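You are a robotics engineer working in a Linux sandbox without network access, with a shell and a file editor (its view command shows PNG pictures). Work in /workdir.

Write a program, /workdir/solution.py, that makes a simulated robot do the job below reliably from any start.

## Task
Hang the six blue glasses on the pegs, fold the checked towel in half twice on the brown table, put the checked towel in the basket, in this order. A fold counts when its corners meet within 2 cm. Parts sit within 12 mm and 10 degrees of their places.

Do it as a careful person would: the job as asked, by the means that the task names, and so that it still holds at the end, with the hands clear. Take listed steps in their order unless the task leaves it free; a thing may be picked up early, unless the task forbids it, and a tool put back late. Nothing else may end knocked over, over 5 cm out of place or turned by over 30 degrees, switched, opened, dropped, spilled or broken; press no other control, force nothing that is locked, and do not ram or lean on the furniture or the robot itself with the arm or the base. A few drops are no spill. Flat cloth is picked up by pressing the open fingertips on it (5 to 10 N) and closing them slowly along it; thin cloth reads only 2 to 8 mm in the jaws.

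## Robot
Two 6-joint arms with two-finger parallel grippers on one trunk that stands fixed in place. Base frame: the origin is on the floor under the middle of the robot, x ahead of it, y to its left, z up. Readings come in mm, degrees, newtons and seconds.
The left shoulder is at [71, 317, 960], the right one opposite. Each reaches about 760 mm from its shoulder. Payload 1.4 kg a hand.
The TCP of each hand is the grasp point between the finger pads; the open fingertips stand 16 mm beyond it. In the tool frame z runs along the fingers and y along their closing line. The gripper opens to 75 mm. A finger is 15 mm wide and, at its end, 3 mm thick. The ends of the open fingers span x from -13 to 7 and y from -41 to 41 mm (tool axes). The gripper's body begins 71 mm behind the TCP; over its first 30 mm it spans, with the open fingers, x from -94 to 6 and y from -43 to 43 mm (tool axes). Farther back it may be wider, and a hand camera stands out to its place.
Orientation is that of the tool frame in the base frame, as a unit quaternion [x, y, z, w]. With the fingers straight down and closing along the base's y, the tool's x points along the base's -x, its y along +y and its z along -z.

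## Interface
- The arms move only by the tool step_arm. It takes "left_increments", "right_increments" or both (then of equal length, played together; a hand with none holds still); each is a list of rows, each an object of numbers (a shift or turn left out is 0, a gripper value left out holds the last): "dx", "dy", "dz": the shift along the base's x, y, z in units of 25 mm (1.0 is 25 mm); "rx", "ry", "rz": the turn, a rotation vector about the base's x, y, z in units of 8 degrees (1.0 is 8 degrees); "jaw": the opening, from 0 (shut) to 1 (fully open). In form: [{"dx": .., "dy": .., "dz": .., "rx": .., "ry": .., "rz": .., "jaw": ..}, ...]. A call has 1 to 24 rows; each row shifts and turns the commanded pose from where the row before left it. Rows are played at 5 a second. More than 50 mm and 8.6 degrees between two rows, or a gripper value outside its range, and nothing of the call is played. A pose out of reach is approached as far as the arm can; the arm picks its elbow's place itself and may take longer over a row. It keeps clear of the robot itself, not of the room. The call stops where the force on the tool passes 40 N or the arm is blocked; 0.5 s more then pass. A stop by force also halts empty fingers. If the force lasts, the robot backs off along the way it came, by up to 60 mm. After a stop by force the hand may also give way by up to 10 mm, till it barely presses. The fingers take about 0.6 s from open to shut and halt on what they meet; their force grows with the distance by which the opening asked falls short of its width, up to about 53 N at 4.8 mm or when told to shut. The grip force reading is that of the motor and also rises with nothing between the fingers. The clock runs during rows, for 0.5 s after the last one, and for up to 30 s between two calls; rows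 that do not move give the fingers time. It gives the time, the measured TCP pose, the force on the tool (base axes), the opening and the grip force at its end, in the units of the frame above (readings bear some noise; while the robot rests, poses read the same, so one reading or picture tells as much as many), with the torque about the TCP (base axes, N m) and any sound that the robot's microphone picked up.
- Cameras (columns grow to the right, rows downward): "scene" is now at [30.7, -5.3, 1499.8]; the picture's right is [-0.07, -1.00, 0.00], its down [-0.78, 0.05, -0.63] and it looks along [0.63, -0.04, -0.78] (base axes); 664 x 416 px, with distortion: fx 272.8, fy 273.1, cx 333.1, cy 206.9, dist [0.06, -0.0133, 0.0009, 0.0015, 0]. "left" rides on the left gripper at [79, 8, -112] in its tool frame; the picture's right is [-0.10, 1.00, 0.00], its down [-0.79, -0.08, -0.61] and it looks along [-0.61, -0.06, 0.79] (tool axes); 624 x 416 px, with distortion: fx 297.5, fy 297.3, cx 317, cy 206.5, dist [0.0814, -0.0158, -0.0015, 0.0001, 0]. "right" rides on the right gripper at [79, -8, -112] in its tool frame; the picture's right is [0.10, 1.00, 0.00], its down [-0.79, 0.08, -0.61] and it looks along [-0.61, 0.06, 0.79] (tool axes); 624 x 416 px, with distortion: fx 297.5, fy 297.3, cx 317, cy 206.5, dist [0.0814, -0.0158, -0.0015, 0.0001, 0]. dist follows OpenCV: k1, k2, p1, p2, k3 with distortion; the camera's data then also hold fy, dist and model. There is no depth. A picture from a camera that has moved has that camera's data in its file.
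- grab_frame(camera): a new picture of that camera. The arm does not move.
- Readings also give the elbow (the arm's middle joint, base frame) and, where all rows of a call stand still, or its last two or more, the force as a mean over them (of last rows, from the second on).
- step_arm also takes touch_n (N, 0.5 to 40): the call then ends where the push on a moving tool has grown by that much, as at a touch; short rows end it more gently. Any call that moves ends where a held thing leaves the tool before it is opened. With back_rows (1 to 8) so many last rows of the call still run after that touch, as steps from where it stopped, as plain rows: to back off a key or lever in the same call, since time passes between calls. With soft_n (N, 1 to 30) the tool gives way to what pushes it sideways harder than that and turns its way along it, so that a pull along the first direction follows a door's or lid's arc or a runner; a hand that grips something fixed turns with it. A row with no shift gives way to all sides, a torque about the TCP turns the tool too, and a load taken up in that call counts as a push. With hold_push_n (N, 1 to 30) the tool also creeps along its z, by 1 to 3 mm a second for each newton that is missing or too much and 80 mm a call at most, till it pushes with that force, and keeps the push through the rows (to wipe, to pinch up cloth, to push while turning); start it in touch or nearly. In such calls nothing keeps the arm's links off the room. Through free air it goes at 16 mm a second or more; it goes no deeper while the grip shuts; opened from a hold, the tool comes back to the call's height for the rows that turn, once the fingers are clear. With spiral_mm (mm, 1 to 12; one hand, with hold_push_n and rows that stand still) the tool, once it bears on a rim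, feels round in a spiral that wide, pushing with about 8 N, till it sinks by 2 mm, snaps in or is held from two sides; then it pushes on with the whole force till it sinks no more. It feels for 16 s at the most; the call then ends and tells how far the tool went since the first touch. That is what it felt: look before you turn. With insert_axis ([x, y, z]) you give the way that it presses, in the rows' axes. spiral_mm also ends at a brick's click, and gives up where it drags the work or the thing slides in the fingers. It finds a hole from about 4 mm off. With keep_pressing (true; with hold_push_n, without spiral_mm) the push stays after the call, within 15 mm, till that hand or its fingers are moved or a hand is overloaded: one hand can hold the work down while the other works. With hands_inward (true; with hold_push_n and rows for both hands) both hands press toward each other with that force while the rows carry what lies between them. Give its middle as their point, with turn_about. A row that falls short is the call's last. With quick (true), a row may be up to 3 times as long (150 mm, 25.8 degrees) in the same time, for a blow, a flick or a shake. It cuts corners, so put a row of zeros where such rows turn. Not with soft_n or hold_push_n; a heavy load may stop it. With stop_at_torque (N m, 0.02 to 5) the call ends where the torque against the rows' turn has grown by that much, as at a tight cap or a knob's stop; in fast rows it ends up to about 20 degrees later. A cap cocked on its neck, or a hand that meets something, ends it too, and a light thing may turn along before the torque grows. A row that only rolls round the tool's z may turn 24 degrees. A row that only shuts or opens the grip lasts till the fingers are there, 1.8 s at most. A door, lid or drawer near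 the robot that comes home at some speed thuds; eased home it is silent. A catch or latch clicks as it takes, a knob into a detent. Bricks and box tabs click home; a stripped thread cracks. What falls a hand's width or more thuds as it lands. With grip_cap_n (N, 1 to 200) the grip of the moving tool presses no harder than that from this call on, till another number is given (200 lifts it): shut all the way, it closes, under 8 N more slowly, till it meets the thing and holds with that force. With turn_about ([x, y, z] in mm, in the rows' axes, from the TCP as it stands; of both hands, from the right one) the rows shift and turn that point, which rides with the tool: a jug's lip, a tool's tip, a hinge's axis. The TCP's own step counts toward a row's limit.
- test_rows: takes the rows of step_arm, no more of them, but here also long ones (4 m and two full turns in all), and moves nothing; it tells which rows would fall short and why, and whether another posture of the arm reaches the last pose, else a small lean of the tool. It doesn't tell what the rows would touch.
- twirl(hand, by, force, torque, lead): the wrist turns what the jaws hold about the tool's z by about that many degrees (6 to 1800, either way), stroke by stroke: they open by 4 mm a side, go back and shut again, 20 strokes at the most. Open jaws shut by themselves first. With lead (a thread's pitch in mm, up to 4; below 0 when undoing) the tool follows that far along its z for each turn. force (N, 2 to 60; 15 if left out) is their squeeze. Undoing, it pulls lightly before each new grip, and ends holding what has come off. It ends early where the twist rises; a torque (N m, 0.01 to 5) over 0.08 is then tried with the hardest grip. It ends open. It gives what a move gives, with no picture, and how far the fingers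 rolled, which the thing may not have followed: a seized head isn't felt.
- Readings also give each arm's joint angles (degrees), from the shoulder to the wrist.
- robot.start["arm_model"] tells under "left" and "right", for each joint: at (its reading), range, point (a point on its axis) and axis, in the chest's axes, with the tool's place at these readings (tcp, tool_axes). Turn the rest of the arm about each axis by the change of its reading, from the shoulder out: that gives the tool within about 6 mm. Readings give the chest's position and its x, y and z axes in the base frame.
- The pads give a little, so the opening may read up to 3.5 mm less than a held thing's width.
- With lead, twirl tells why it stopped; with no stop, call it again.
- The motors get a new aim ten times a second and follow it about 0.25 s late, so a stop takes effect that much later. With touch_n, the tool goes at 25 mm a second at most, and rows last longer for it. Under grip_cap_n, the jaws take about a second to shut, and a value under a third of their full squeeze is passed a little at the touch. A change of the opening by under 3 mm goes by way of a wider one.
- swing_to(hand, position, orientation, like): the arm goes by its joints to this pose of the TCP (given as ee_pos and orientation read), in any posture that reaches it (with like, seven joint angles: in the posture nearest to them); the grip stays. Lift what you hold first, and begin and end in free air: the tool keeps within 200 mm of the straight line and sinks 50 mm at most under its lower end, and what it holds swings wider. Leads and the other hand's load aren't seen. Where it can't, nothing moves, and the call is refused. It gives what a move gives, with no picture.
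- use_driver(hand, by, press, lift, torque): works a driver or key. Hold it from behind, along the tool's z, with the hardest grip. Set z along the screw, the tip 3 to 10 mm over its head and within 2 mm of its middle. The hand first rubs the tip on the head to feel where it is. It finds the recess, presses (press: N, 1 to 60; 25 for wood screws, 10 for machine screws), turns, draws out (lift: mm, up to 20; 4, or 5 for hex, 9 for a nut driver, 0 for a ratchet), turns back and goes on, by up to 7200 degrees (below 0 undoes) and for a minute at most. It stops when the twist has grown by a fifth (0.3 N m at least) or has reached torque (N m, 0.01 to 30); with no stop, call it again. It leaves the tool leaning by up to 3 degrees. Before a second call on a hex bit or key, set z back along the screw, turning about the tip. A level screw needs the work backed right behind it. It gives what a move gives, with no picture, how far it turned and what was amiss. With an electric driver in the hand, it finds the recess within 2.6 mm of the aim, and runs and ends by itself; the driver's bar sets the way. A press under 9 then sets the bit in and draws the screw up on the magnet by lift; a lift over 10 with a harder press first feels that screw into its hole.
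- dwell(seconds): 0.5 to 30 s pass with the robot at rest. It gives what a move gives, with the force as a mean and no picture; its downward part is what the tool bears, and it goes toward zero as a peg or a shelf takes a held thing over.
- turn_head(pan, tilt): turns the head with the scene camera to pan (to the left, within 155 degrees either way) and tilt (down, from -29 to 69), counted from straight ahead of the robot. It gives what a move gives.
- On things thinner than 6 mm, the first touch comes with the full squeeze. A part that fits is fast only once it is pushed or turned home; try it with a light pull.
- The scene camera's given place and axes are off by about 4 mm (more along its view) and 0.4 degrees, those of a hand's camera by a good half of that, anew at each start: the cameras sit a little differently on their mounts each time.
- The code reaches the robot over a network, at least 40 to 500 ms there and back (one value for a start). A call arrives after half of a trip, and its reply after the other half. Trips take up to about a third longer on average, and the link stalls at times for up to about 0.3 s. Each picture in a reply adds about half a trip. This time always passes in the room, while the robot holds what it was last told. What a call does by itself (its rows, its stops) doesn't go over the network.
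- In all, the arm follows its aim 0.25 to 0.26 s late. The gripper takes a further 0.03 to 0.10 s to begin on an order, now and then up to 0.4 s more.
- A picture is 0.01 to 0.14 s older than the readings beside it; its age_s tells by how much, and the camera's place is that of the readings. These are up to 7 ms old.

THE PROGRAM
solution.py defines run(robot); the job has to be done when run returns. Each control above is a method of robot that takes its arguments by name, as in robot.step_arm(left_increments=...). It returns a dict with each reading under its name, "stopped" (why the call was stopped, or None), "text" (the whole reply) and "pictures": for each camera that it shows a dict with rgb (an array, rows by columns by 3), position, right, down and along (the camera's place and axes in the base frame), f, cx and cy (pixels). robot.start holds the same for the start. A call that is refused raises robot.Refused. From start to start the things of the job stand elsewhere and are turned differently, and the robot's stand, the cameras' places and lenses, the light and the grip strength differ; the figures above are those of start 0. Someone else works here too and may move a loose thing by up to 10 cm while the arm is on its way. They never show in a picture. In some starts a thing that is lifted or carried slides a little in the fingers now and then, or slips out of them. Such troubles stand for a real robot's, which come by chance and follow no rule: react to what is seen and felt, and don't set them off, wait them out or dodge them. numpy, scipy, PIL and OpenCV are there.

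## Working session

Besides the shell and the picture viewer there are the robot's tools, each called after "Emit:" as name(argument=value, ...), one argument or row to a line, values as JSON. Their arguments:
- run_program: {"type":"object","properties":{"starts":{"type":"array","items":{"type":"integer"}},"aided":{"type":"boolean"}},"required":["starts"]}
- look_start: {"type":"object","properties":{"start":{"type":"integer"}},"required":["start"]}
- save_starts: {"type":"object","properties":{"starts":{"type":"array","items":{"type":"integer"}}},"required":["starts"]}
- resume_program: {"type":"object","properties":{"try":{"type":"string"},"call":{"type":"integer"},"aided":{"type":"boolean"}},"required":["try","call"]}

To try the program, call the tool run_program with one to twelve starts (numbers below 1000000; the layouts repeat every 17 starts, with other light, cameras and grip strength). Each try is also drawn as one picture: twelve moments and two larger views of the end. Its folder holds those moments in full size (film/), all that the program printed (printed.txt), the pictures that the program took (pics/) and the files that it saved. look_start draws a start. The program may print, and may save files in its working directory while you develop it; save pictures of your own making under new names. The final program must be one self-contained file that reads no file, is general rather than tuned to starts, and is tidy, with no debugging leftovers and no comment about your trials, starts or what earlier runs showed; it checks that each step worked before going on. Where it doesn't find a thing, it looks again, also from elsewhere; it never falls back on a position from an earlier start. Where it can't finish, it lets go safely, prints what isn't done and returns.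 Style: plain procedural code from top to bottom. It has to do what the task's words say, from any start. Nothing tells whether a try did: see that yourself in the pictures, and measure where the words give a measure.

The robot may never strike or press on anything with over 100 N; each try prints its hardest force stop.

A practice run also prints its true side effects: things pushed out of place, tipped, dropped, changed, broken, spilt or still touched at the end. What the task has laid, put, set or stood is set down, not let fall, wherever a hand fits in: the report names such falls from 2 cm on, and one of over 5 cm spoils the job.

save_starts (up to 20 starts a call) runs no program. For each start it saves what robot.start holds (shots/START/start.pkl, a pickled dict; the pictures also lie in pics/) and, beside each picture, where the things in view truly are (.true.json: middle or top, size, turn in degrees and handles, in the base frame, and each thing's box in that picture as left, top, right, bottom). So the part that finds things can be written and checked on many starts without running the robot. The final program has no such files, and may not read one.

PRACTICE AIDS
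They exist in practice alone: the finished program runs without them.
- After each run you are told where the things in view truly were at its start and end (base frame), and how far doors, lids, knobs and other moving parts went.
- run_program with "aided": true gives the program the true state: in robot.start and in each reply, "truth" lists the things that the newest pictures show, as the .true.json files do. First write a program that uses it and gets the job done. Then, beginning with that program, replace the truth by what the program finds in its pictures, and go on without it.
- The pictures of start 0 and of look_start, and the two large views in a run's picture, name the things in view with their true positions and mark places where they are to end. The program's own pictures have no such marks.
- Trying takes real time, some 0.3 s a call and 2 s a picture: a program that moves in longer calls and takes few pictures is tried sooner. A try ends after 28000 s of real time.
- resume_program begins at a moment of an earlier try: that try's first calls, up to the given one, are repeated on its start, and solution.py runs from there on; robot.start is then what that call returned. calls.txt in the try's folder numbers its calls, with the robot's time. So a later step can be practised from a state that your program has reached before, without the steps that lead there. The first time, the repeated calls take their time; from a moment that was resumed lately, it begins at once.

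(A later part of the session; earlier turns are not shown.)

```bash
cd /workdir/dev; cat parts/p5_towel_hold.py
```

```text
# ---------------------------------------------------------------- taking hold of the towel

PRESS = 7.0                                     # newtons on the fingertips while they pinch
OPENING = 40.0                                  # of the fingers before a pinch
FINGER_MIDDLE = np.array([-6.0, 0.0, 0.0])      # middle of the fingers' ends, from the fingertips
SIDES = {"left": 1, "right": -1}


def see_towel():
    """The towel in a new picture of the scene camera, with the hands out of the way."""
    park()
    view = look("scene")
    choose_site(view)
    return towel_map(view, on_site(150), 345, 1.5)


def finger_room(pose, opening):
    """The gap between a hand and the hung glasses, the basket's wall or the table."""
    posts = [(*foot[:2], 28, PLATE + 95) for foot in pegs(bot.stands[-1])]
    posts += [(x, y, 3, z) for x, y, z in rim(bot.basket, BASKET, TABLE + BASKET[2])]
    return hand_gap(pose, opening, posts)


def finger_pose(point, z, R):
    return at(point, z) - R @ FINGER_MIDDLE * (1, 1, 0), R


def backed(pose):
    return pose[0] - 90 * pose[1][:, 2], pose[1]


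def can_pinch(hand, point, R, opening):
    pose = finger_pose(point, TABLE, R)
    return reaches(hand, pose) and reaches(hand, backed(pose)) and finger_room(pose, opening) > 0


def pinch_ways(hand, point, closing, opening=OPENING, askew=90):
    """Ways to pinch at point, as (cost, axes); the jaws should close along the given line."""
    ways = []
    for angle in range(0, 360, 15):
        azimuth = heading(closing) - 90 + angle
        yaw = wrap(azimuth - bearing(hand, point))
        if abs(yaw) > 112 or abs(wrap(angle, 180)) > askew:
            continue
        for tilts in ((0, 5, 10, 15, -8, -15), (22, 30), (38, 45, 50)):
            tilt = next((tilt for tilt in tilts if can_pinch(hand, point, tool(azimuth, tilt), opening)), None)
            if tilt is not None:
                cost = (wrap(angle, 180) / 50) ** 2 + (tilt / 45) ** 2 + (yaw / 130) ** 2
                ways.append((cost, tool(azimuth, tilt)))
    return sorted(ways, key=lambda way: way[0])


def pairs_of_poses(points, ways):
    """Poses of both hands at their points that keep the arms clear of each other, cheapest first."""
    for two in sorted(itertools.product(*ways.values()), key=lambda two: two[0][0] + two[1][0])[:150]:
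        poses = {hand: finger_pose(points[hand], TABLE, R) for hand, (_, R) in zip(ways, two)}
        if clearance(poses) > 22 and clearance({hand: backed(pose) for hand, pose in poses.items()}) > 20:
            yield poses


def move_through(*stages, **options):
    travel({hand: [stage[hand] for stage in stages] for hand in stages[0]}, **options)


def lifted(poses, by):
    return {hand: raised(pose, by) for hand, pose in poses.items()}


def aims(hands):
    return {hand: bot.arm[hand].aim for hand in hands}


def hover_over(poses, opening=OPENING, half=130):
    """Bring the open hands over their poses on the table, and look."""
    routes = {}
    for hand, pose in poses.items():
        p, R = backed(pose)
        routes[hand] = [leaned(hand, at(p, 890), R) if bot.arm[hand].aim[0][2] > 880 else (p, R), (p, R)]
    travel(routes, step=44, jaws={hand: opening for hand in poses}, rest=2)
    return {hand: towel_map(look(hand), p[:2], half, 1.0) for hand, (p, R) in poses.items()}


def slide_jaws(shifts, opening, press, rows=8):
    """Open or close the fingers while the hands shift along the table."""
    shares = np.r_[np.arange(1, rows + 1) / rows, 1]
    paths = {}
    for hand, (p, R) in aims(shifts).items():
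        paths[hand] = [(p + at(shifts[hand], 0) * share, R @ turn([0, 0, 0.1 * (row % 2)]))
                       for row, share in enumerate(shares)]
    follow(paths, push={hand: -UP * press for hand in shifts},
           jaws={hand: np.clip(width(hand) + (opening - width(hand)) * shares, 0, FULL_JAW) for hand in shifts})


def bear_down(poses, press):
    move_through(lifted(poses, 45), lifted(poses, 16), step=20, rest=2)
    settle(poses, within=3.5, tries=1)
    move_through(poses, step=6)
    follow({hand: [pose] * 3 for hand, pose in poses.items()}, push={hand: -UP * press for hand in poses})


def pinch(poses, shifts=None, press=PRESS):
    """Press the open fingertips on the cloth, close them slowly and lift it a little."""
    bear_down(poses, press)
    for hand in poses: bot.spy and look(hand)  #DBG
    slide_jaws(shifts or {hand: np.zeros(2) for hand in poses}, 0, press)
    follow({hand: [raised(pose, by) for by in (0, 0, 3, 8, 16, 24, 24)] for hand, pose in aims(poses).items()})
    for hand in poses: bot.spy and look(hand)  #DBG
    dbg("PINCH", {hand: width(hand) for hand in poses})  #DBG
    if not all(map(holds, poses)):
        raise Miss("the fingers did not catch the towel")


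def holds(hand):
    return 0.5 < width(hand) < 25


def withdraw(hands):
    """Take the open fingers up off the cloth."""
    move_through(lifted(aims(hands), 36), {hand: leaned(hand, *raised(pose, 90)) for hand, pose in aims(hands).items()},
                 step=18)


def let_go(hands, opening=40):
    set_jaws({hand: opening for hand in hands}, rows=4)
    withdraw(hands)


def abreast(out, height, span, axes):
    """Poses of the hands side by side, span apart, over the site."""
    return {hand: leaned(hand, *finger_pose(on_site(out, SIDES[hand] * span / 2), TABLE + height, R))
            for hand, R in axes.items()}


# ---------------------------------------------------------------- spreading the towel

RUN_UP = 75.0       # how far a towel is dragged while it is laid out, which rolls out tucked hems
FARTHEST = 605.0    # where the hands let it go at the latest, so that both still reach all of it


def hem_place(hem, end):
    """Where to pinch at one end of a hem; a corner's tip has to stay outside the fingers."""
    line, inward = (hem.line, hem.inward) if end == 0 else (hem.line[::-1], hem.inward[::-1])
    step = min(bot.over if hem.cornered[end] else 15, len(line) // 2)
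    across, along = unit(inward[step:step + 30].mean(0)), unit(line[min(step + 30, len(line) - 1)] - line[step])
    if hem.cornered[end] and bot.diagonal:
        return SimpleNamespace(at=line[step] + across * 28, inward=unit(across + along), on_hem=True, depth=8)
    return SimpleNamespace(at=line[step] + across * 18, inward=across, on_hem=True, depth=7)


def hem_pairs(towel):
    """The ends of each hem as two places to lift the towel by, with their merit."""
    area = frame_of(towel).area
    for hem in hems(towel) if area > 0.3 else []:
        count, chord = len(hem.line), hem.line[-1] - hem.line[0]
        if count > 165 and hem.clearness > 0.5:
            merit = (min(count, LONG) * min(hem.clearness + 0.35, 1) * (np.linalg.norm(chord) / count) ** 3
                     + 35 * sum(hem.cornered) + 60 * abs(unit(chord)[1]) - 0.2 * (hem.line[:, 0].mean() - bot.site.hem[0]))
            merit -= 200 * (area > 0.62 and all(hem.cornered) and abs(count - SHORT) < 22 and abs(unit(chord)[1]) > 0.8)
            yield merit, [hem_place(hem, end) for end in (0, 1)]


def outer_places(towel):
    """The tips and the outermost places of the outline."""
    line = outline(towel)[0]
    found = [(tip.at, tip.inward, tip.angle < 100) for tip in tips(towel)]
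    for angle in heading(frame_of(towel).along) + np.array([0, 180, 45, 135, 225, 315, 90, 270]):
        point = line[(line @ toward(angle)).argmax()]
        if all(dist(point, other[0]) > 25 for other in found):
            found.append((point, -toward(angle), False))
    return [SimpleNamespace(at=point + inward * (bot.tip_in if pointed else 16), inward=inward, on_hem=False, edge=point,
                            depth=4 if pointed else bot.lobe_in) for point, inward, pointed in found]


def outer_pairs(towel):
    for a, b in itertools.combinations(outer_places(towel), 2):
        if dist(a.at, b.at) > 120:
            yield 0.3 * dist(a.edge, b.edge), [a, b]


def pinch_shifts(places, poses):
    """How the hands shift while they pinch a hem, so that the part of it between them stays put."""
    shifts = {}
    for hand, (_, R) in poses.items():
        closing, toward_other = unit(R[:2, 1]), unit(sum(place.at - places[hand].at for place in places.values()))
        shifts[hand] = closing * (closing @ toward_other) * OPENING / 2 * places[hand].on_hem
    return shifts


def plan_lift(poses, on_hem, gap):
    """Stages that take both hands from the table to hang side by side, and the axes they carry with."""
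    def feasible(stage):
        return clearance(stage) > gap and all(reaches(hand, pose, 3 + gap / 5) and finger_room(pose, 0) > gap - 12
                                              for hand, pose in stage.items())

    a, b = (poses[hand][0] for hand in HANDS)
    span, swing = max(dist(a, b) - 8, 0 if on_hem else 185), wrap(bot.site.yaw + 90 - heading(a - b))
    start, end = (a + b) / 2, at(on_site(20 - bot.site.spare), TABLE + LONG)
    twists = {hand: np.clip(bearing(hand, p) + wrap(heading(R[:, 1]) - 90 - bearing(hand, p)) + swing - bot.site.yaw, -90, 90)
              for hand, (p, R) in poses.items()}
    for kept, lean in itertools.product((1, 0.5, 0), (0, 14, 28)):
        axes = {hand: turn(at(bot.site.out, 0) * -SIDES[hand] * lean) @ tool(bot.site.yaw + twists[hand] * kept, 0)
                for hand in HANDS}
        later = [abreast(*place, span, axes) for place in ((-bot.site.spare - RUN_UP, LONG - 20), (far_end(SHORT), 25))]
        if not all(map(feasible, later)):
            continue
        for rises in ((0.12, 0.35, 0.6, 0.8, 1), (0.07, 0.1, 0.2, 0.5, 1)):
            stages = []
            for share, rise in zip((0, 0.25, 0.5, 0.75, 1), rises):
                middle = start + (end - start) * (share, share, rise)
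                half = at(toward(heading(a - b) + swing * share), 0) * span / 2
                stages.append({hand: leaned(hand, middle + SIDES[hand] * half, blend(poses[hand], (end, axes[hand]), share)[1])
                               for hand in HANDS})
            if all(map(feasible, stages)):
                dbg("lift: span", span, "swing", swing, "twists", np.round(list(twists.values())), "kept", kept, "lean", lean)  #DBG
                return stages, axes
    return None


def choose_pair(towel):
    """Two places to lift the towel by, and the hands' poses there; None if no pair will do."""
    pairs = sorted([*hem_pairs(towel), *outer_pairs(towel)], key=lambda pair: -pair[0])
    dbg("pairs", [(round(m), p[0].on_hem, np.round([p[0].at, p[1].at]).tolist()) for m, p in pairs[:4]])  #DBG
    for _, pair in pairs[:8]:
        pair = sorted(pair, key=lambda place: -place.at[1])
        for places in [pair, pair[::-1]] if pair[0].at[1] - pair[1].at[1] < 90 else [pair]:
            places = dict(zip(HANDS, places))
            ways = {hand: pinch_ways(hand, place.at, place.inward)[:18] for hand, place in places.items()}
            for poses in itertools.islice(pairs_of_poses({hand: place.at for hand, place in places.items()}, ways), 4):
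                shifts = pinch_shifts(places, poses)
                shut = {hand: (p + at(shifts[hand], 0), R) for hand, (p, R) in poses.items()}
                if clearance(shut) > 16 and plan_lift(shut, pair[0].on_hem, 20):
                    dbg("chosen", _)  #DBG
                    return places, poses
    return None


def choose_one(towel):
    """One place to lift the towel by, and the pose of a hand there."""
    for place in bot.dice.permutation(outer_places(towel)):
        for hand in HANDS if place.at[1] > 0 else HANDS[::-1]:
            for _, R in pinch_ways(hand, place.at, place.inward):
                return {hand: place}, {hand: finger_pose(place.at, TABLE, R)}
    raise Trouble("the towel is out of reach")


def pinch_middle(towel, place, closing):
    """Where to put the fingers, near the chosen place, so that both bear on the cloth."""
    cloth = towel.mask | (towel.unknown & ((towel.grid - place.at) @ place.inward > 5))
    depth = (ndi.distance_transform_edt(cloth) - ndi.distance_transform_edt(~cloth)) * towel.cell
    middles = plan_grid(place.at, 40, 2.0).reshape(-1, 2)
    offsets = middles - place.at
    cost = np.linalg.norm(offsets, axis=1) + 0.6 * offsets @ place.inward
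    for side, edge in itertools.product((-1, 1), (-5, 5)):
        fingers = middles + side * closing * (OPENING / 2 + 2) + edge * np.array([closing[1], -closing[0]])
        cost += 2 * np.maximum(place.depth - on_map(towel, depth, fingers), 0) + 2 * np.maximum(bot.edge + 14 - fingers[:, 0], 0)
    dbg("middle", place.at, middles[cost.argmin()] - place.at, "cost", cost.min())  #DBG
    if cost.min() > 90:
        raise Miss("the towel is not where it was")
    return middles[cost.argmin()]


def take_hold(places, poses):
    """Pinch the chosen places, after a look from close by."""
    for hand, towel in hover_over(poses).items():
        R = poses[hand][1]
        poses[hand] = finger_pose(pinch_middle(towel, places[hand], unit(R[:2, 1])), TABLE, R)
        dbg("TRY", hand, "askew", wrap(heading(R[:, 1]) - heading(places[hand].inward), 180), "tilt", np.degrees(np.arccos(min(1, -R[2, 2]))))  #DBG
    pinch(poses, pinch_shifts(places, poses))


def stretch(span, axes):
    """Part the hands till the towel between them is taut. Gives their span."""
    first = span
    while span < 440 and all(map(holds, HANDS)):
        gap = dist(*(pose[0] for pose in aims(HANDS).values())) - dist(where("left")[0], where("right")[0])
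        dbg("stretch", span, gap)  #DBG
        if gap > 11:
            return max(span - gap - 6, first - 10)
        span += 28
        move_through(abreast(20 - bot.site.spare, LONG, span, axes), step=10, rest=2)
    return first


def far_end(length):
    return min(length - 30, FARTHEST - bot.site.hem[0])


def lay_out(length, span, axes):
    """Lay the hanging towel out over the site, away from the robot, and let it go."""
    far, run_up = far_end(length), bot.site.spare + RUN_UP
    move_through(abreast(-run_up, length - 8, span, axes), step=28)
    move_through(abreast(0.47 * length, 0.62 * length, span, axes), abreast(far - 25, length - far + 30, span, axes),
                 abreast(far, 22, span, axes), step=22, rest=1)
    let_go(axes)


def lay_out_by_one(hand):
    """Lay the towel out from side to side, toward the hand's own side."""
    p, R = bot.arm[hand].aim
    go(hand, leaned(hand, at(p, max(p[2], 900)), R), *[
        leaned(hand, at(on_site(out, SIDES[hand] * left), TABLE + height), tool(bot.site.yaw, 0))
        for out, left, height in ((40, -40, 390), (70, -130, 350), (110, 20, 200), (120, 165, 24))], step=26, rest=1)
    let_go([hand])


def recover():
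    """After a miss: lay down what a hand still holds, and clear the table."""
    try:
        carrying = [hand for hand in HANDS if holds(hand) and where(hand)[0][2] > TABLE + 60]
        for hand in carrying[:1]:
            other = HANDS[hand == "left"]
            set_jaws({other: OPENING})
            park([other])
            lay_out_by_one(hand)
    except Miss:
        pass
    try:
        set_jaws({hand: OPENING for hand in HANDS}, rows=5)
        withdraw([hand for hand in HANDS if where(hand)[0][2] < 860] or HANDS)
    except Miss:
        pass
    park()


def spread_once(towel, by_one):
    """Lift the towel by two places, or by one, and lay it out."""
    places, poses = (not by_one and choose_pair(towel)) or choose_one(towel)
    take_hold(places, poses)
    if len(poses) == 1:
        return lay_out_by_one(*poses)
    plan = plan_lift(aims(HANDS), places["left"].on_hem, 9)
    if not plan:
        raise Miss("the arms are in each other's way")
    stages, axes = plan
    move_through(*stages, step=28, rest=2)
    span = stretch(dist(*(pose[0] for pose in stages[-1].values())), axes)
    bot.spy and look("scene")  #DBG
    lay_out(SHORT + 25 * (span < 240 or not places["left"].on_hem), span, axes)
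```

```bash
cd /workdir/dev; cat parts/p4_towel_see.py; cat parts/z_dbg.py; cat e8.py
```

```text
# ---------------------------------------------------------------- seeing the towel and what stands round it

LONG, SHORT = 376.0, 280.0                                  # the open towel
CHECK = 36.0                                                # the period of its pattern
MARGINS = (3.5, 18.0, 28.0)                                 # from its hems to the first red stripe
BASKET, TRAY = (130.0, 140.0, 50.0), (90.0, 130.0, 10.0)    # half length, half width, height


def rim(place, size, z):
    """Points round a box that stands at (x, y, turn), at the height z."""
    steps = np.linspace(-1, 1, 21)
    ring = [(a, b, 0) for a in steps for b in steps if max(abs(a), abs(b)) == 1]
    return at(place, z) + (np.array(ring) * size) @ turn([0, 0, place[2]]).T


def box(place, size):
    return np.vstack([rim(place, size, TABLE), rim(place, size, TABLE + size[2])])


def find_box(view, layer, size, around, half):
    """The place (x, y, turn) of the box that shows in a layer, and its share of agreement."""
    layer = (layer * ~robot_mask(view)).astype(np.float32)
    grid = plan_grid(around, half, 5.0)
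    cover = cv2.blur(from_above(view, layer, grid, TABLE + size[2] / 2), (int(size[1] / 2.8), int(size[0] / 2.8)))
    xy = grid[np.unravel_index(cover.argmax(), cover.shape)]
    fits = [fit(view, layer, lambda x: [box(x, size)], np.r_[xy, angle], (25, 25, 15)) for angle in (0, 30, -30)]
    return max(fits, key=lambda found: layer[paint(view, [box(found[0], size)]) > 0].sum())


def find_basket(view):
    u, v, light = view["u"], view["v"], view["light"][..., 1]
    straw = np.clip(np.minimum.reduce([0.28 - u, -0.24 - v, u - v - 0.34]) / 0.06, -1, 1)
    straw = np.where(light > 0.5, straw, np.minimum(straw, 0))
    place, share = find_box(view, straw, BASKET, (480, -300), 330)
    dbg("basket", place, share)  #DBG
    if share < 0.4:
        raise Miss("the basket is not to be seen")
    return place


def find_tray(view):
    u, v = view["u"], view["v"]
    white = np.clip(np.minimum(0.2 - u, 0.5 - (u - v)) / 0.08, -1, 1)
    white[paint(view, [solid(foot, GLASS) for foot in pegs(bot.stands[-1])]) > 0] = 0
    place, share = find_box(view, white, TRAY, bot.tray_seen, 190)
    dbg("tray", place, share)  #DBG
    return place


def find_edge(view):
    """The x of the table's near edge."""
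    grid = plan_grid((500, 50), 450, 3.0)[:, 50:250]
    known = from_above(view, robot_mask(view), grid, outside=1.0) < 0.01
    lit = (np.hypot(view["u"] - 0.4, view["v"] + 0.44) < 0.12) & (view["light"][..., 0] > 0.72)
    share = ((from_above(view, lit, grid) > 0.5) & known).sum(1) / np.maximum(known.sum(1), 40)
    return grid[np.argmax(ndi.minimum_filter1d(share, 15, origin=-7) > 0.2), 0, 0]


def choose_site(view):
    """The roomiest place for the open towel: the middle of its near hem, and its heading."""
    if bot.tray is None:
        bot.edge, bot.tray = find_edge(view), find_tray(view)
    bot.basket = find_basket(view)
    things = np.vstack([box(bot.tray, TRAY), stand_solids(bot.stands[-1])[0],
                        box(bot.basket, np.add(BASKET, 12))])[:, :2]
    sites, near = [], max(bot.edge + 36, 320)
    for x, y, yaw in itertools.product(np.arange(near, max(near + 1, 410), 21), range(-150, 250, 5), range(-12, 13, 2)):
        hem = np.array([x + LONG / 2 * abs(toward(yaw)[1]), y])
        local = (things - hem) @ np.c_[toward(yaw), toward(yaw + 90)]
        gap = (np.abs(local - (SHORT / 2, 0)) - (SHORT / 2, LONG / 2)).max(axis=1).min()
        sites.append((min(gap, 18) + min(gap, 50) / 5 - 0.5 * abs(yaw) - abs(y) / 20 - x / 12, hem, yaw, gap))
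    _, hem, yaw, gap = max(sites, key=lambda site: site[0])
    bot.site = SimpleNamespace(hem=hem, yaw=yaw, out=toward(yaw), left=toward(yaw + 90), spare=hem[0] - near)
    dbg("site", bot.edge, hem, yaw, gap)  #DBG


def on_site(out, left=0.0):
    return bot.site.hem + bot.site.out * out + bot.site.left * left


def towel_map(view, centre, half, cell, z=TABLE + 2):
    """The towel seen from above: its grid, its mask and the cells where it cannot be told."""
    grid = plan_grid(centre, half, cell)
    u, v = view["u"], view["v"]
    things = [box(bot.tray, TRAY)] + stand_solids(bot.stands[-1]) + [solid(foot, GLASS) for foot in pegs(bot.stands[-1])]
    hidden = from_above(view, robot_mask(view), grid, z, outside=1.0) > 0.01
    hidden |= grown(from_above(view, paint(view, things), grid, z) > 0.5, 7 / cell) | (grid[..., 0] < bot.edge + 2)
    other = (v - u > 0.25) & (v > 0.05)
    yellow = u - v - np.interp(view["light"][..., 1], (0.8, 1.05), (0.58, 0.36))
    cloth = np.maximum.reduce([(v + 0.22) * 2, -yellow, u - 0.6])
    cloth = (from_above(view, np.where(other, -0.3, np.clip(cloth, -0.3, 0.3)), grid, z, -1.0) > 0) & ~hidden
    red = (from_above(view, (u > 0.24) & ((v > -0.19) | (u > 0.55)) & (u + v > 0.1), grid, z) > 0.5) & ~hidden
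    pale = (from_above(view, (u < 0.12) & (yellow < -0.06) & ~other, grid, z) > 0.5) & ~hidden
    red &= ~grown(shrunk(red, 24 / cell), 32 / cell) & grown(pale, 16 / cell)
    cloth = shrunk(grown(cloth & grown(red, 48 / cell), 3 / cell), 3 / cell)
    cloth = grown(shrunk(ndi.binary_fill_holes(cloth), 2 / cell), 2 / cell)
    dye = from_above(view, u - np.log(view["light"][..., 1] + 0.05), grid, z)
    return SimpleNamespace(grid=grid, cell=cell, mask=biggest(cloth, red), unknown=hidden, dye=dye)


def outline(towel):
    """The towel's outline in steps of 1 mm, and where it is truly seen."""
    contours = cv2.findContours(towel.mask.astype(np.uint8), cv2.RETR_EXTERNAL, cv2.CHAIN_APPROX_NONE)[0]
    if not contours or len(contours[0]) * towel.cell < 80:
        return np.zeros((0, 2)), np.zeros(0, bool)
    cells = contours[0][:, 0, ::-1]
    doubtful = grown(np.pad(towel.unknown[1:-1, 1:-1], 1, constant_values=True), 4 / towel.cell)
    line = ndi.gaussian_filter1d(map_point(towel.grid, cells), 1.5 / towel.cell, axis=0, mode="wrap")
    along = np.r_[0, np.cumsum(np.linalg.norm(np.diff(line, axis=0), axis=1))]
    steps = np.arange(along[-1])
    return (np.array([np.interp(steps, along, column) for column in line.T]).T,
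            np.interp(steps, along, doubtful[tuple(cells.T)]) == 0)


def fit_line(points):
    """A point and the direction of the line through points, and how far they stray from it."""
    middle = points.mean(0)
    _, spread, axes = np.linalg.svd(points - middle, full_matrices=False)
    return middle, axes[0] * np.sign(axes[0] @ (points[-1] - points[0])), spread[1] / len(points) ** 0.5


def tips(towel, span=40):
    """The pointed places of the towel's outline."""
    line, seen = outline(towel)
    if len(line) < 3 * span:
        return []
    before, after = np.roll(line, span // 2, 0) - line, np.roll(line, -span // 2, 0) - line
    turning = np.sign(cv2.contourArea(line.astype(np.float32), True))
    opening = (turning * (np.arctan2(*before.T[::-1]) - np.arctan2(*after.T[::-1]))) % (2 * np.pi)
    found = []
    for i in np.flatnonzero((opening == ndi.minimum_filter1d(opening, span, mode="wrap")) & (opening < 2.6)):
        if not seen.take(range(i - span * 3 // 4, i + span * 3 // 4), mode="wrap").all():
            continue
        (a, da, stray_a), (b, db, stray_b) = (
            fit_line(line.take(i + way * np.arange(7, span), 0, mode="wrap")) for way in (-1, 1))
        angle = np.degrees(np.arccos(np.clip(da @ db, -1, 1)))
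        tip = SimpleNamespace(at=line[i], inward=unit(unit(a - line[i]) + unit(b - line[i])), angle=angle,
                              edges=(da, db), stray=max(stray_a, stray_b), blunt=20.0)
        if 25 < angle < 150:
            meeting = a + da * np.linalg.solve(np.c_[da, -db], b - a)[0]
            tip.blunt = dist(meeting, line[i])
            if tip.blunt < 8:
                tip.at = meeting
        found.append(tip)
    return found


def corner_near(towel, point, inward, within=30):
    """The square corner of the outline that lies near point, or None."""
    found = [tip.at for tip in tips(towel) if dist(tip.at, point) < within and tip.inward @ unit(inward) > 0.85
             and abs(tip.angle - 90) < 16 and tip.blunt < 7]
    return min(found, key=lambda corner: dist(corner, point), default=None)


def on_map(towel, layer, points):
    return ndi.map_coordinates(layer, np.moveaxis((points - towel.grid[0, 0]) / towel.cell, -1, 0), order=1, mode="nearest")


def hems(towel):
    """The parts of the outline that are hems and not folds: a red stripe runs along them at a known depth."""
    line = outline(towel)[0]
    smooth = ndi.gaussian_filter1d(line, 8, axis=0, mode="wrap")
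    course = np.arctan2(*(np.roll(smooth, -2, 0) - np.roll(smooth, 2, 0)).T[::-1])
    turning = np.sign(cv2.contourArea(line.astype(np.float32), True))
    inward = turning * np.c_[-np.sin(course), np.cos(course)]
    bend = turning * wrap(np.degrees(np.roll(course, -18) - np.roll(course, 18)))
    sharp = np.flatnonzero((bend > 50) & (bend == ndi.maximum_filter1d(bend, 45, mode="wrap")))
    depths = np.arange(8, 8 + CHECK, 2)
    dye = on_map(towel, towel.dye, line[:, None] + inward[:, None] * depths[:, None])
    wave = ndi.uniform_filter1d((dye * np.exp(2j * np.pi * depths / CHECK)).mean(1), int(CHECK), mode="wrap")
    gains = np.minimum(np.real(wave * np.exp(-2j * np.pi * np.c_[list(MARGINS)] / CHECK)) - 0.065, 0.05)
    gains[:, sharp] = -100
    order = np.roll(np.arange(len(line)), -bend.argmax())
    found = []
    for _ in range(4):
        sums = np.cumsum(gains[:, order], axis=1)
        rises = sums - np.minimum.accumulate(sums, axis=1)
        kind, last = np.unravel_index(rises.argmax(), rises.shape)
        first = sums[kind, :last + 1].argmin()
        if rises.max() < 2.5:
            break
        gains[:, order[first:last + 1]] = -100
        ends = []
        for end, way in ((first, -1), (last, 1)):
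            gap = min(way * (sharp - order[end]) % len(line), default=999)
            onward = bend.take(order[end] + way * np.arange(gap + 1), mode="wrap")
            ends.append(end + way * gap * (gap < 55 or (gap < 120 and onward.min() > -14)))
        steps = order[np.arange(ends[0], ends[1] + 1) % len(line)]
        found.append(SimpleNamespace(line=line[steps], inward=inward[steps], clearness=rises.max() / len(steps) / 0.05,
                                     cornered=np.isin(steps[[0, -1]], sharp)))
    return found


def frame_of(towel):
    """The least rectangle round the towel, and the share of the open towel's area that it covers."""
    cells = np.argwhere(towel.mask).astype(np.float32)
    if len(cells) * towel.cell ** 2 < 3000:
        raise Miss("the towel is not to be seen")
    corners = map_point(towel.grid, cv2.boxPoints(cv2.minAreaRect(cells)))
    short, long = sorted((corners[1] - corners[0], corners[2] - corners[1]), key=np.linalg.norm)
    frame = SimpleNamespace(middle=corners.mean(0), long=np.linalg.norm(long), short=np.linalg.norm(short),
                            along=unit(long) * (1 if long[1] > 0 else -1), corners=corners,
                            area=len(cells) * towel.cell ** 2 / (LONG * SHORT))
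    frame.across = np.array([frame.along[1], -frame.along[0]])
    frame.filled = frame.area * LONG * SHORT / (frame.long * frame.short)
    return frame

# ---- development only
import time, pickle
np.set_printoptions(precision=1, suppress=True, linewidth=200)
DBG=SimpleNamespace(log=[],t0=time.time(),calls=0,file=None,truth={},echo=False,pics=0)
def dbg(*a):
    s=' '.join(str(np.round(x,2) if isinstance(x,float) else x) for x in a)
    if DBG.echo: print(s)
    if DBG.file: DBG.file.write(s+'\n'); DBG.file.flush()
def dbg_call(targets):
    r=bot.now
    extra=[l[:150] for l in r['text'].split('\n') if 'reach' in l or 'sound' in l or 'heard' in l or 'thud' in l or 'clear' in l]
    s=f"   [{DBG.calls}] t={r['clock']} real={time.time()-DBG.t0:.0f} {r['stopped'] or ''} {' '.join(extra)}"
    for h in targets:
        p,R=where(h); a=bot.arm[h]
        s+=f" {h[0]}:{p} off{p-a.aim[0]} rot{turn_between(a.aim[1],R)} held{a.sent+DROOP-joints(h)} F{r[h+'_contact_force']} w{r[h+'_width']}/{r[h+'_finger_force']}"
    dbg(s)
def truth(name): return DBG.truth.get(name)
def dbg_save(name,img): cv2.imwrite(f'dbg_{DBG.calls:03d}_{name}.png',img)
class Proxy:
    def __init__(s,r):
        s.r=r; s.start=r.start; s.Refused=r.Refused; s.keep('start',{},r.start)
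    def keep(s,name,kw,r):
        gl=[t for t in r.get('truth') or [] if t['name']=='blue glass']
        for t in r.get('truth') or []: DBG.truth[t['name']]=t
        if gl: DBG.truth['glasses']=gl
        rec={k:v for k,v in r.items() if k not in('pictures','text')}
        rec['pictures']={c:dict(p,rgb=cv2.imencode('.png',p['rgb'])[1]) for c,p in (r.get('pictures') or {}).items()}
        cal={h:(a.errors.copy(),a.side.copy(),a.sent.copy(),a.goal.copy()) for h,a in bot.arm.items()} if hasattr(bot,'arm') else None
        DBG.log.append(dict(call=DBG.calls,name=name,kw=kw,r=rec,cal=cal,head=getattr(bot,'head_error',None)))
    def __getattr__(s,name):
        def f(**kw):
            r=getattr(s.r,name)(**kw); DBG.calls+=1; s.keep(name,kw,r)
            if name=='grab_frame':
                t=[t for t in r.get('truth') or [] if t['name']=='checked towel']
                dbg(f"   [{DBG.calls}] look {kw['camera']}",*([np.array(t[0]['own_corners']).astype(int).tolist(),t[0]['lies_open'],t[0]['top_z']] if t else []))
            return r
        return f
def dbg_mark(name,**extra):
    keep={k:v for k,v in vars(bot).items() if k not in('robot','views','first_scene')}
    pickle.dump((DBG.calls,keep,DBG.truth,extra),open(f'mark_{name}.pkl','wb')); dbg('MARK',name,'call',DBG.calls)
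def dbg_resume(robot,run,name):
    DBG.calls,keep,DBG.truth,extra=pickle.load(open(f'/workdir/runs/{run}/mark_{name}.pkl','rb'))
    vars(bot).update(keep); bot.robot=robot; return extra
_run=run
def run(robot):
    DBG.file=open('log.txt','w'); DBG.t0=time.time()
    try: _run(Proxy(robot))
    except Exception as e:
        import traceback; dbg('CRASH',traceback.format_exc()); print('CRASH',repr(e)[:100])
    finally:
        dbg('END real',time.time()-DBG.t0); pickle.dump(DBG.log,open('log.pkl','wb'))

# ---- fold experiments
def pick(*options): return options[bot.dice.integers(len(options))]
def true_corners(): return np.array(truth('checked towel')['own_corners'])
def score(label):
    t=truth('checked towel')
    if t:
        c=true_corners(); d=lambda i,j:round(dist(c[i],c[j]))
        dbg('SCORE',label,'t',bot.now['clock'],'03',d(0,3),'12',d(1,2),'01',d(0,1),'32',d(3,2),'02',d(0,2),'13',d(1,3),'open',t['lies_open'],'top',t['top_z'])
def hem_axes(corners):
    along=unit(corners['left']-corners['right']); return along,np.array([along[1],-along[0]])
def near_corners(towel,size,least):
    f=frame_of(towel); dbg('frame',f.long,f.short,'area',f.area,'filled',f.filled,heading(f.across))
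    if f.area<least: return None
    T=[t for t in tips(towel) if abs(t.angle-90)<16 and t.blunt<7]
    for a,b in itertools.permutations(T,2):
        along=unit(a.at-b.at); out=np.array([along[1],-along[0]])
        if along[1]>0.9 and abs(dist(a.at,b.at)-size)<14 and a.inward@unit(out-along)>0.9 and b.inward@unit(out+along)>0.9 and min(a.at[0],b.at[0])>bot.edge+8:
            dbg('near corners',a.at,b.at,dist(a.at,b.at)); return dict(left=a.at,right=b.at)
def spread_towel(size,least,rounds):
    areas=[]
    for _ in range(rounds):
        if bot.now['clock']>BUDGET: break
        try:
            towel=see_towel(); score('seen')
            corners=near_corners(towel,size,least)
            if corners: return corners
            areas.append(frame_of(towel).area)
            stuck=len(areas)>3 and max(areas[-4:])<min(0.7,areas[-4]+0.05)
            areas=[] if stuck else areas
            
            spread_once(towel,stuck)
        except Miss as miss:
            dbg('MISS',miss); recover()
    raise Trouble('the towel does not lie open')
def both_poses(spots,closing,opening):
    poses=next(pairs_of_poses(spots,{h:pinch_ways(h,spots[h],closing,opening,0) for h in HANDS}),None)
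    if not poses: raise Miss('no room')
    dbg('tilts',[round(tilt_of(R)) for _,R in poses.values()],[round(heading(R[:,1])-90) for _,R in poses.values()])
    return poses
def tilt_of(R): return np.degrees(np.arccos(min(1,-R[2,2])))
def closer(seen,corners):
    along,out=hem_axes(corners); new={}
    for h in HANDS:
        c=[corner_near(seen[k],corners[h],out-SIDES[h]*along) for k in (h,HANDS[h=='left'])]
        dbg('close',h,corners[h],c); new[h]=next((x for x in c if x is not None),corners[h])
    return new
def fold_rib(corners,length):
    over,press,opening,inset=pick(42,55),pick(0,3,3),pick(30,40),8
    dbg('VARIANT fold1 rib over',over,'press',press,'opening',opening,'length',length)
    def spots(corners):
        along,out=hem_axes(corners)
        return {h:corners[h]-SIDES[h]*along*over+out*(inset+opening/2) for h in HANDS}
    poses=both_poses(spots(corners),hem_axes(corners)[1],opening)
    corners=closer(hover_over(poses,opening,330),corners); along,out=hem_axes(corners)
    pinch({h:finger_pose(p,TABLE,poses[h][1]) for h,p in spots(corners).items()})
    span=dist(*corners.values())-2*over-3; L=length-inset-opening
    axes={h:turn([0,0,bot.site.yaw-heading(out)])@R for h,(_,R) in poses.items()}
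    go2=lambda *P,**k:move_through(*[abreast(*p,span,axes) for p in P],**k)
    go2((40,140),(10,L+40),(-RUN_UP,L+15),step=25)
    go2((.49*L,.66*L),(.58*L,.47*L),step=20,rest=2)
    seen={c:towel_map(look(c),on_site(30),260,1.5) for c in ('scene',)+HANDS}; size=LONG+SHORT-length; below={}
    t=true_corners(); t=t[np.argsort(t[:,2])[:2],:2]; t=dict(zip(HANDS,t[np.argsort(-t[:,1])]))
    for h in HANDS:
        inward=bot.site.out-SIDES[h]*bot.site.left
        c=[corner_near(seen[k],on_site(0,SIDES[h]*size/2),inward,70) for k in (h,HANDS[h=='left'],'scene')]
        dbg('below',h,'truth',t[h]-7*inward,'site',on_site(0,SIDES[h]*size/2),[None if x is None else x-t[h]+7*inward for x in c])
        below[h]=t[h]-7*inward
    dbg('trailing hem',dist(*below.values()),size)
    along,out=hem_axes(below); centre=(below['left']+below['right'])/2
    def above(ahead,height):
        return {h:leaned(h,*finger_pose(centre+SIDES[h]*along*(span+3)/2+out*(inset+opening+ahead),TABLE+height,turn([0,0,heading(out)-bot.site.yaw])@axes[h])) for h in HANDS}
    move_through(above(.2*L,.3*L),above(.06*L,.14*L),above(0,16),step=14,rest=2); settle(HANDS,within=3.5,tries=1)
    move_through(above(0,2 if press else 7),step=6,rest=1); look('left'); look('right')
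    slide_jaws({h:-out*opening/2 for h in HANDS},opening+4,press)
    look('left'); look('right'); withdraw(HANDS); look('left'); look('right')
def fold_middles(corners,length):
    opening=pick(40,55); dbg('VARIANT fold1 middles',opening)
    along,out=hem_axes(corners); depth=16
    spots={h:corners[h]+out*length/2-SIDES[h]*along*depth for h in HANDS}
    poses=both_poses(spots,out,opening); seen=hover_over(poses,opening,220)
    for h in HANDS:
        a=corner_near(seen[h],corners[h],out-SIDES[h]*along); b=corner_near(seen[h],corners[h]+out*length,-out-SIDES[h]*along)
        dbg('close',h,a,b,corners[h],None if a is None or b is None else dist(a,b))
        if a is not None: spots[h]+=a-corners[h]
    pinch({h:finger_pose(spots[h],TABLE,poses[h][1]) for h in HANDS})
    span=dist(*spots.values())-4; L=(length-opening)/2
    axes={h:turn([0,0,bot.site.yaw-heading(out)])@R for h,(_,R) in poses.items()}
    go2=lambda *P,**k:move_through(*[abreast(*p,span,axes) for p in P],**k)
    move_through(lifted(aims(HANDS),50),abreast(length/2+20,L+35,span,axes),abreast(L+85,L+15,span,axes),step=20,rest=1); look('scene')
    go2((L*.55+30,.62*L),(50,32),(30,12),step=14,rest=2); look('left'); look('right')
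    let_go(HANDS,30); look('left'); look('right')
def pairs_true():
    c=true_corners(); P=min(([(0,3),(1,2)],[(0,1),(3,2)]),key=lambda P:sum(dist(c[i],c[j]) for i,j in P))
    return [sorted((c[i],c[j]),key=lambda p:p[2]) for i,j in P]
def nudge():
    P=pairs_true(); low,top=max(P,key=lambda p:dist(*p)); d=(low-top)[:2]
    if not 9<np.linalg.norm(d)<45: return
    mid=np.array(truth('checked towel')['centre'][:2]); spot=top[:2]+np.sign(mid-top[:2])*22; press=pick(1.5,4)
    h='left' if top[1]>mid[1] else 'right'; ways=pinch_ways(h,spot,toward(bearing(h,spot)+90),0)
    dbg('VARIANT nudge',press,'low',low,'top',top)
    pose=finger_pose(spot,TABLE+2,ways[0][1]); hover_over({h:pose},0); bear_down({h:pose},press)
    slide_jaws({h:d*1.1},0,press); withdraw([h]); look(h); dbg('after',pairs_true()); score('nudged')
def strip(towel):
    f=frame_of(towel); dbg('strip',f.long,f.short,f.filled,heading(f.across),f.middle)
    c=true_corners()[:,:2].mean(0); dbg('middle off',(f.middle-c)@f.along)
    return f
def best_hand(points,closing,opening):
    ways=[]
    for h in HANDS:
        W=[pinch_ways(h,p,closing,opening,0) for p in points]
        if all(W): ways.append((max(w[0][0] for w in W),h,[w[0][1] for w in W]))
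    if not ways: raise Miss('no hand')
    return min(ways,key=lambda w:w[0])[1:]
def fold_end(f):
    inset,press,slide,opening=pick(-5,-11),pick(7,12),pick(0,1),pick(44,60); dbg('VARIANT fold2 end inset',inset,'press',press,'slide',slide,'opening',opening)
    a=f.middle+f.along*(f.long/2-2-inset-opening/2); b=f.middle-f.along*(f.long/2-2-inset-opening)
    h,(R0,R1)=best_hand([a,b],f.along,opening)
    seen=hover_over({h:finger_pose(a,TABLE,R0)},opening)[h]; e=edge_at(seen,f.middle+f.along*f.long/2,f.along); dbg('edge',e); a=a+f.along*(e+2)
    pinch({h:finger_pose(a,TABLE,R0)},{h:-f.along*opening/2*slide},press); a=a-f.along*opening/2; L=dist(a,b)
    def above(share,height): return leaned(h,*finger_pose(a+(b-a)*share,TABLE+height,blend((a,R0),(a,R1),share)[1]))
    go(h,above(.15,.22*L),above(.35,.36*L),above(.5,.4*L),step=16,rest=2); look('scene'); look(h)
    go(h,above(.75,.32*L),above(.93,.16*L),above(1,20),step=14,rest=2); settle([h],within=3.5,tries=1)
    go(h,above(1,10),step=6,rest=1); look(h)
    slide_jaws({h:-f.along*opening/2},opening+4,0); look(h); withdraw([h]); look(h)
def edge_at(towel,point,outward):
    steps=np.arange(-30,30.); side=np.array([outward[1],-outward[0]])
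    m=on_map(towel,towel.mask.astype(float),point+steps[:,None,None]*outward+np.linspace(-8,8,5)[:,None]*side).mean(1)
    return float(np.clip(m.sum()-30.5,-12,12))
def lay_sideways(poses,f,L):
    def above(left,height,lean=0):
        return {h:leaned(h,at(p[:2]+f.along*left,TABLE+height),turn(at(f.across,0)*lean)@R) for h,(p,R) in poses.items()}
    move_through(above(0,L*.6),above(15,L+35),above(L/2+45,L+15),step=20,rest=1); look('scene')
    lean=15*(len(poses)==1)
    move_through(above(-10,.62*L,lean),above(-L/2,38,lean),above(-L/2-20,14,lean),step=14,rest=2)
    for h in poses: look(h)
def fold_centre(f):
    opening,press=pick(45,65),pick(7,11); dbg('VARIANT fold2 centre',opening,press)
    h,(R,_,_)=best_hand([f.middle,f.middle+f.along*100,f.middle-f.along*90],f.along,opening)
    pose=finger_pose(f.middle,TABLE+2,R); g=frame_of(hover_over({h:pose},opening,240)[h]); dbg('close',g.middle-f.middle,g.long,g.short)
    pinch({h:pose},None,press)
    lay_sideways({h:pose},f,(f.long-opening)/2); let_go([h],34); look(h)
def fold_two(f):
    inset,press,slide=pick(-5,-11),pick(7,12),pick(0,.5); dbg('VARIANT fold2 two inset',inset,'press',press,'slide',slide)
    for order in (1,-1):
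        way={h:f.across*SIDES[h]*order for h in HANDS}
        spots={h:f.middle+way[h]*(f.short/2-2-inset-OPENING/2) for h in HANDS}
        W={h:pinch_ways(h,spots[h],f.across,OPENING,30) for h in HANDS}
        poses=next((P for P in pairs_of_poses(spots,W) if all(clearance({h:leaned(h,at(p[:2]+f.along*l-way[h]*20*slide,TABLE+z),R) for h,(p,R) in P.items()})>12 for l,z in((135,190),(0,210),(-10,110),(-110,14),(-110,104)))),None)
        if poses: break
    else: dbg('no room for two'); return fold_end(f)
    dbg('tilts',[round(tilt_of(R)) for _,R in poses.values()],[round(heading(R[:,1])-90) for _,R in poses.values()])
    seen=hover_over(poses)
    for h in HANDS:
        e=edge_at(seen[h],f.middle+way[h]*f.short/2,way[h]); dbg('edge',e); poses[h]=finger_pose(spots[h]+way[h]*(e+2),TABLE,poses[h][1])
    pinch(poses,{h:-way[h]*20*slide for h in HANDS},press)
    lay_sideways(aims(HANDS),f,f.long/2-8); let_go(HANDS,30); look('left')
def into_basket(towel,spine):
    """spine: +1 if the thick fold is on the left"""
    f=frame_of(towel); h='right'; inset=pick(-7,-7,8); opening=56; dbg('VARIANT basket inset',inset,'spine',spine,f.long,f.short,f.filled)
    along,out=(f.along,f.across) if abs(f.along[1])>0.7 else (f.across*np.sign(f.across[1]),f.along*np.sign(f.along[0]))
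    half=np.abs((f.corners-f.middle)@np.c_[along,out]).max(0)
    spot=f.middle-along*(half[0]-2-inset-opening/2)
    ways=pinch_ways(h,spot,along,opening,15)
    if not ways: raise Miss('no way')
    R=ways[0][1]; hover_over({h:finger_pose(spot,TABLE,R)},opening)
    pinch({h:finger_pose(spot,TABLE+1,R)},{h:along*opening/2})
    length=2*half[0]-inset-opening+8
    yaw=-90+wrap(bot.basket[2],90); way=toward(yaw); R1=tool(yaw+90,0)
    end=bot.basket[:2]+way*(half[0]-35)
    def above(back,height): return leaned(h,at(end-way*back,TABLE+height),R1)
    p=bot.arm[h].aim[0]
    go(h,leaned(h,at(p[:2]+along*40,TABLE+100),R),leaned(h,at(p[:2]+along*60,TABLE+length+70),R),above(length+50,length+75),step=20,rest=1); look('scene')
    go(h,above(length+30,length+15),above(.45*length,.62*length),above(20,42),above(0,20),step=14,rest=2); look(h)
    let_go([h],30); look(h)
BUDGET=330
def skip_glasses():
    bot.stands=[]; v=look('scene'); loose,_=glass_scene(v); P=np.array(loose)[:,:2]; _,d,_=fit_line(P)
    bot.edge,bot.tray=find_edge(v),np.r_[P.mean(0),wrap(heading(d)-90,180)]; dbg('tray',bot.tray); bot.tray_seen=bot.tray[:2]
def run(robot):
    connect(robot); bot.spy=False; bot.dice=np.random.default_rng(int(robot.start['pictures']['scene']['f']*10))
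    survey(); park(); skip_glasses(); dbg_mark('glasses')
    bot.diagonal,bot.over=pick((1,28),(0,30)); bot.tip_in=pick(32,42); bot.lobe_in=pick(-6,2); dbg('VARIANT',bot.diagonal,bot.over,bot.tip_in,bot.lobe_in)
    for trial in range(2):
        try:
            bot.spy=False; corners=spread_towel(LONG,0.74,6); dbg_mark(f'open{trial}'); bot.spy=True
            fold_middles(corners,SHORT)
            towel=see_towel(); score('fold1'); dbg('pairs',pairs_true()); dbg_mark(f'folded{trial}')
            if max(dist(*p) for p in pairs_true())>70: continue
            how=pick(fold_end,fold_two); how(strip(towel))
            towel=see_towel(); score('fold2'); dbg_mark(f'twice{trial}'); return
        except Miss as m: dbg('MISS',m); recover()
        except Trouble as t: print(t); see_towel(); score('last'); return
```

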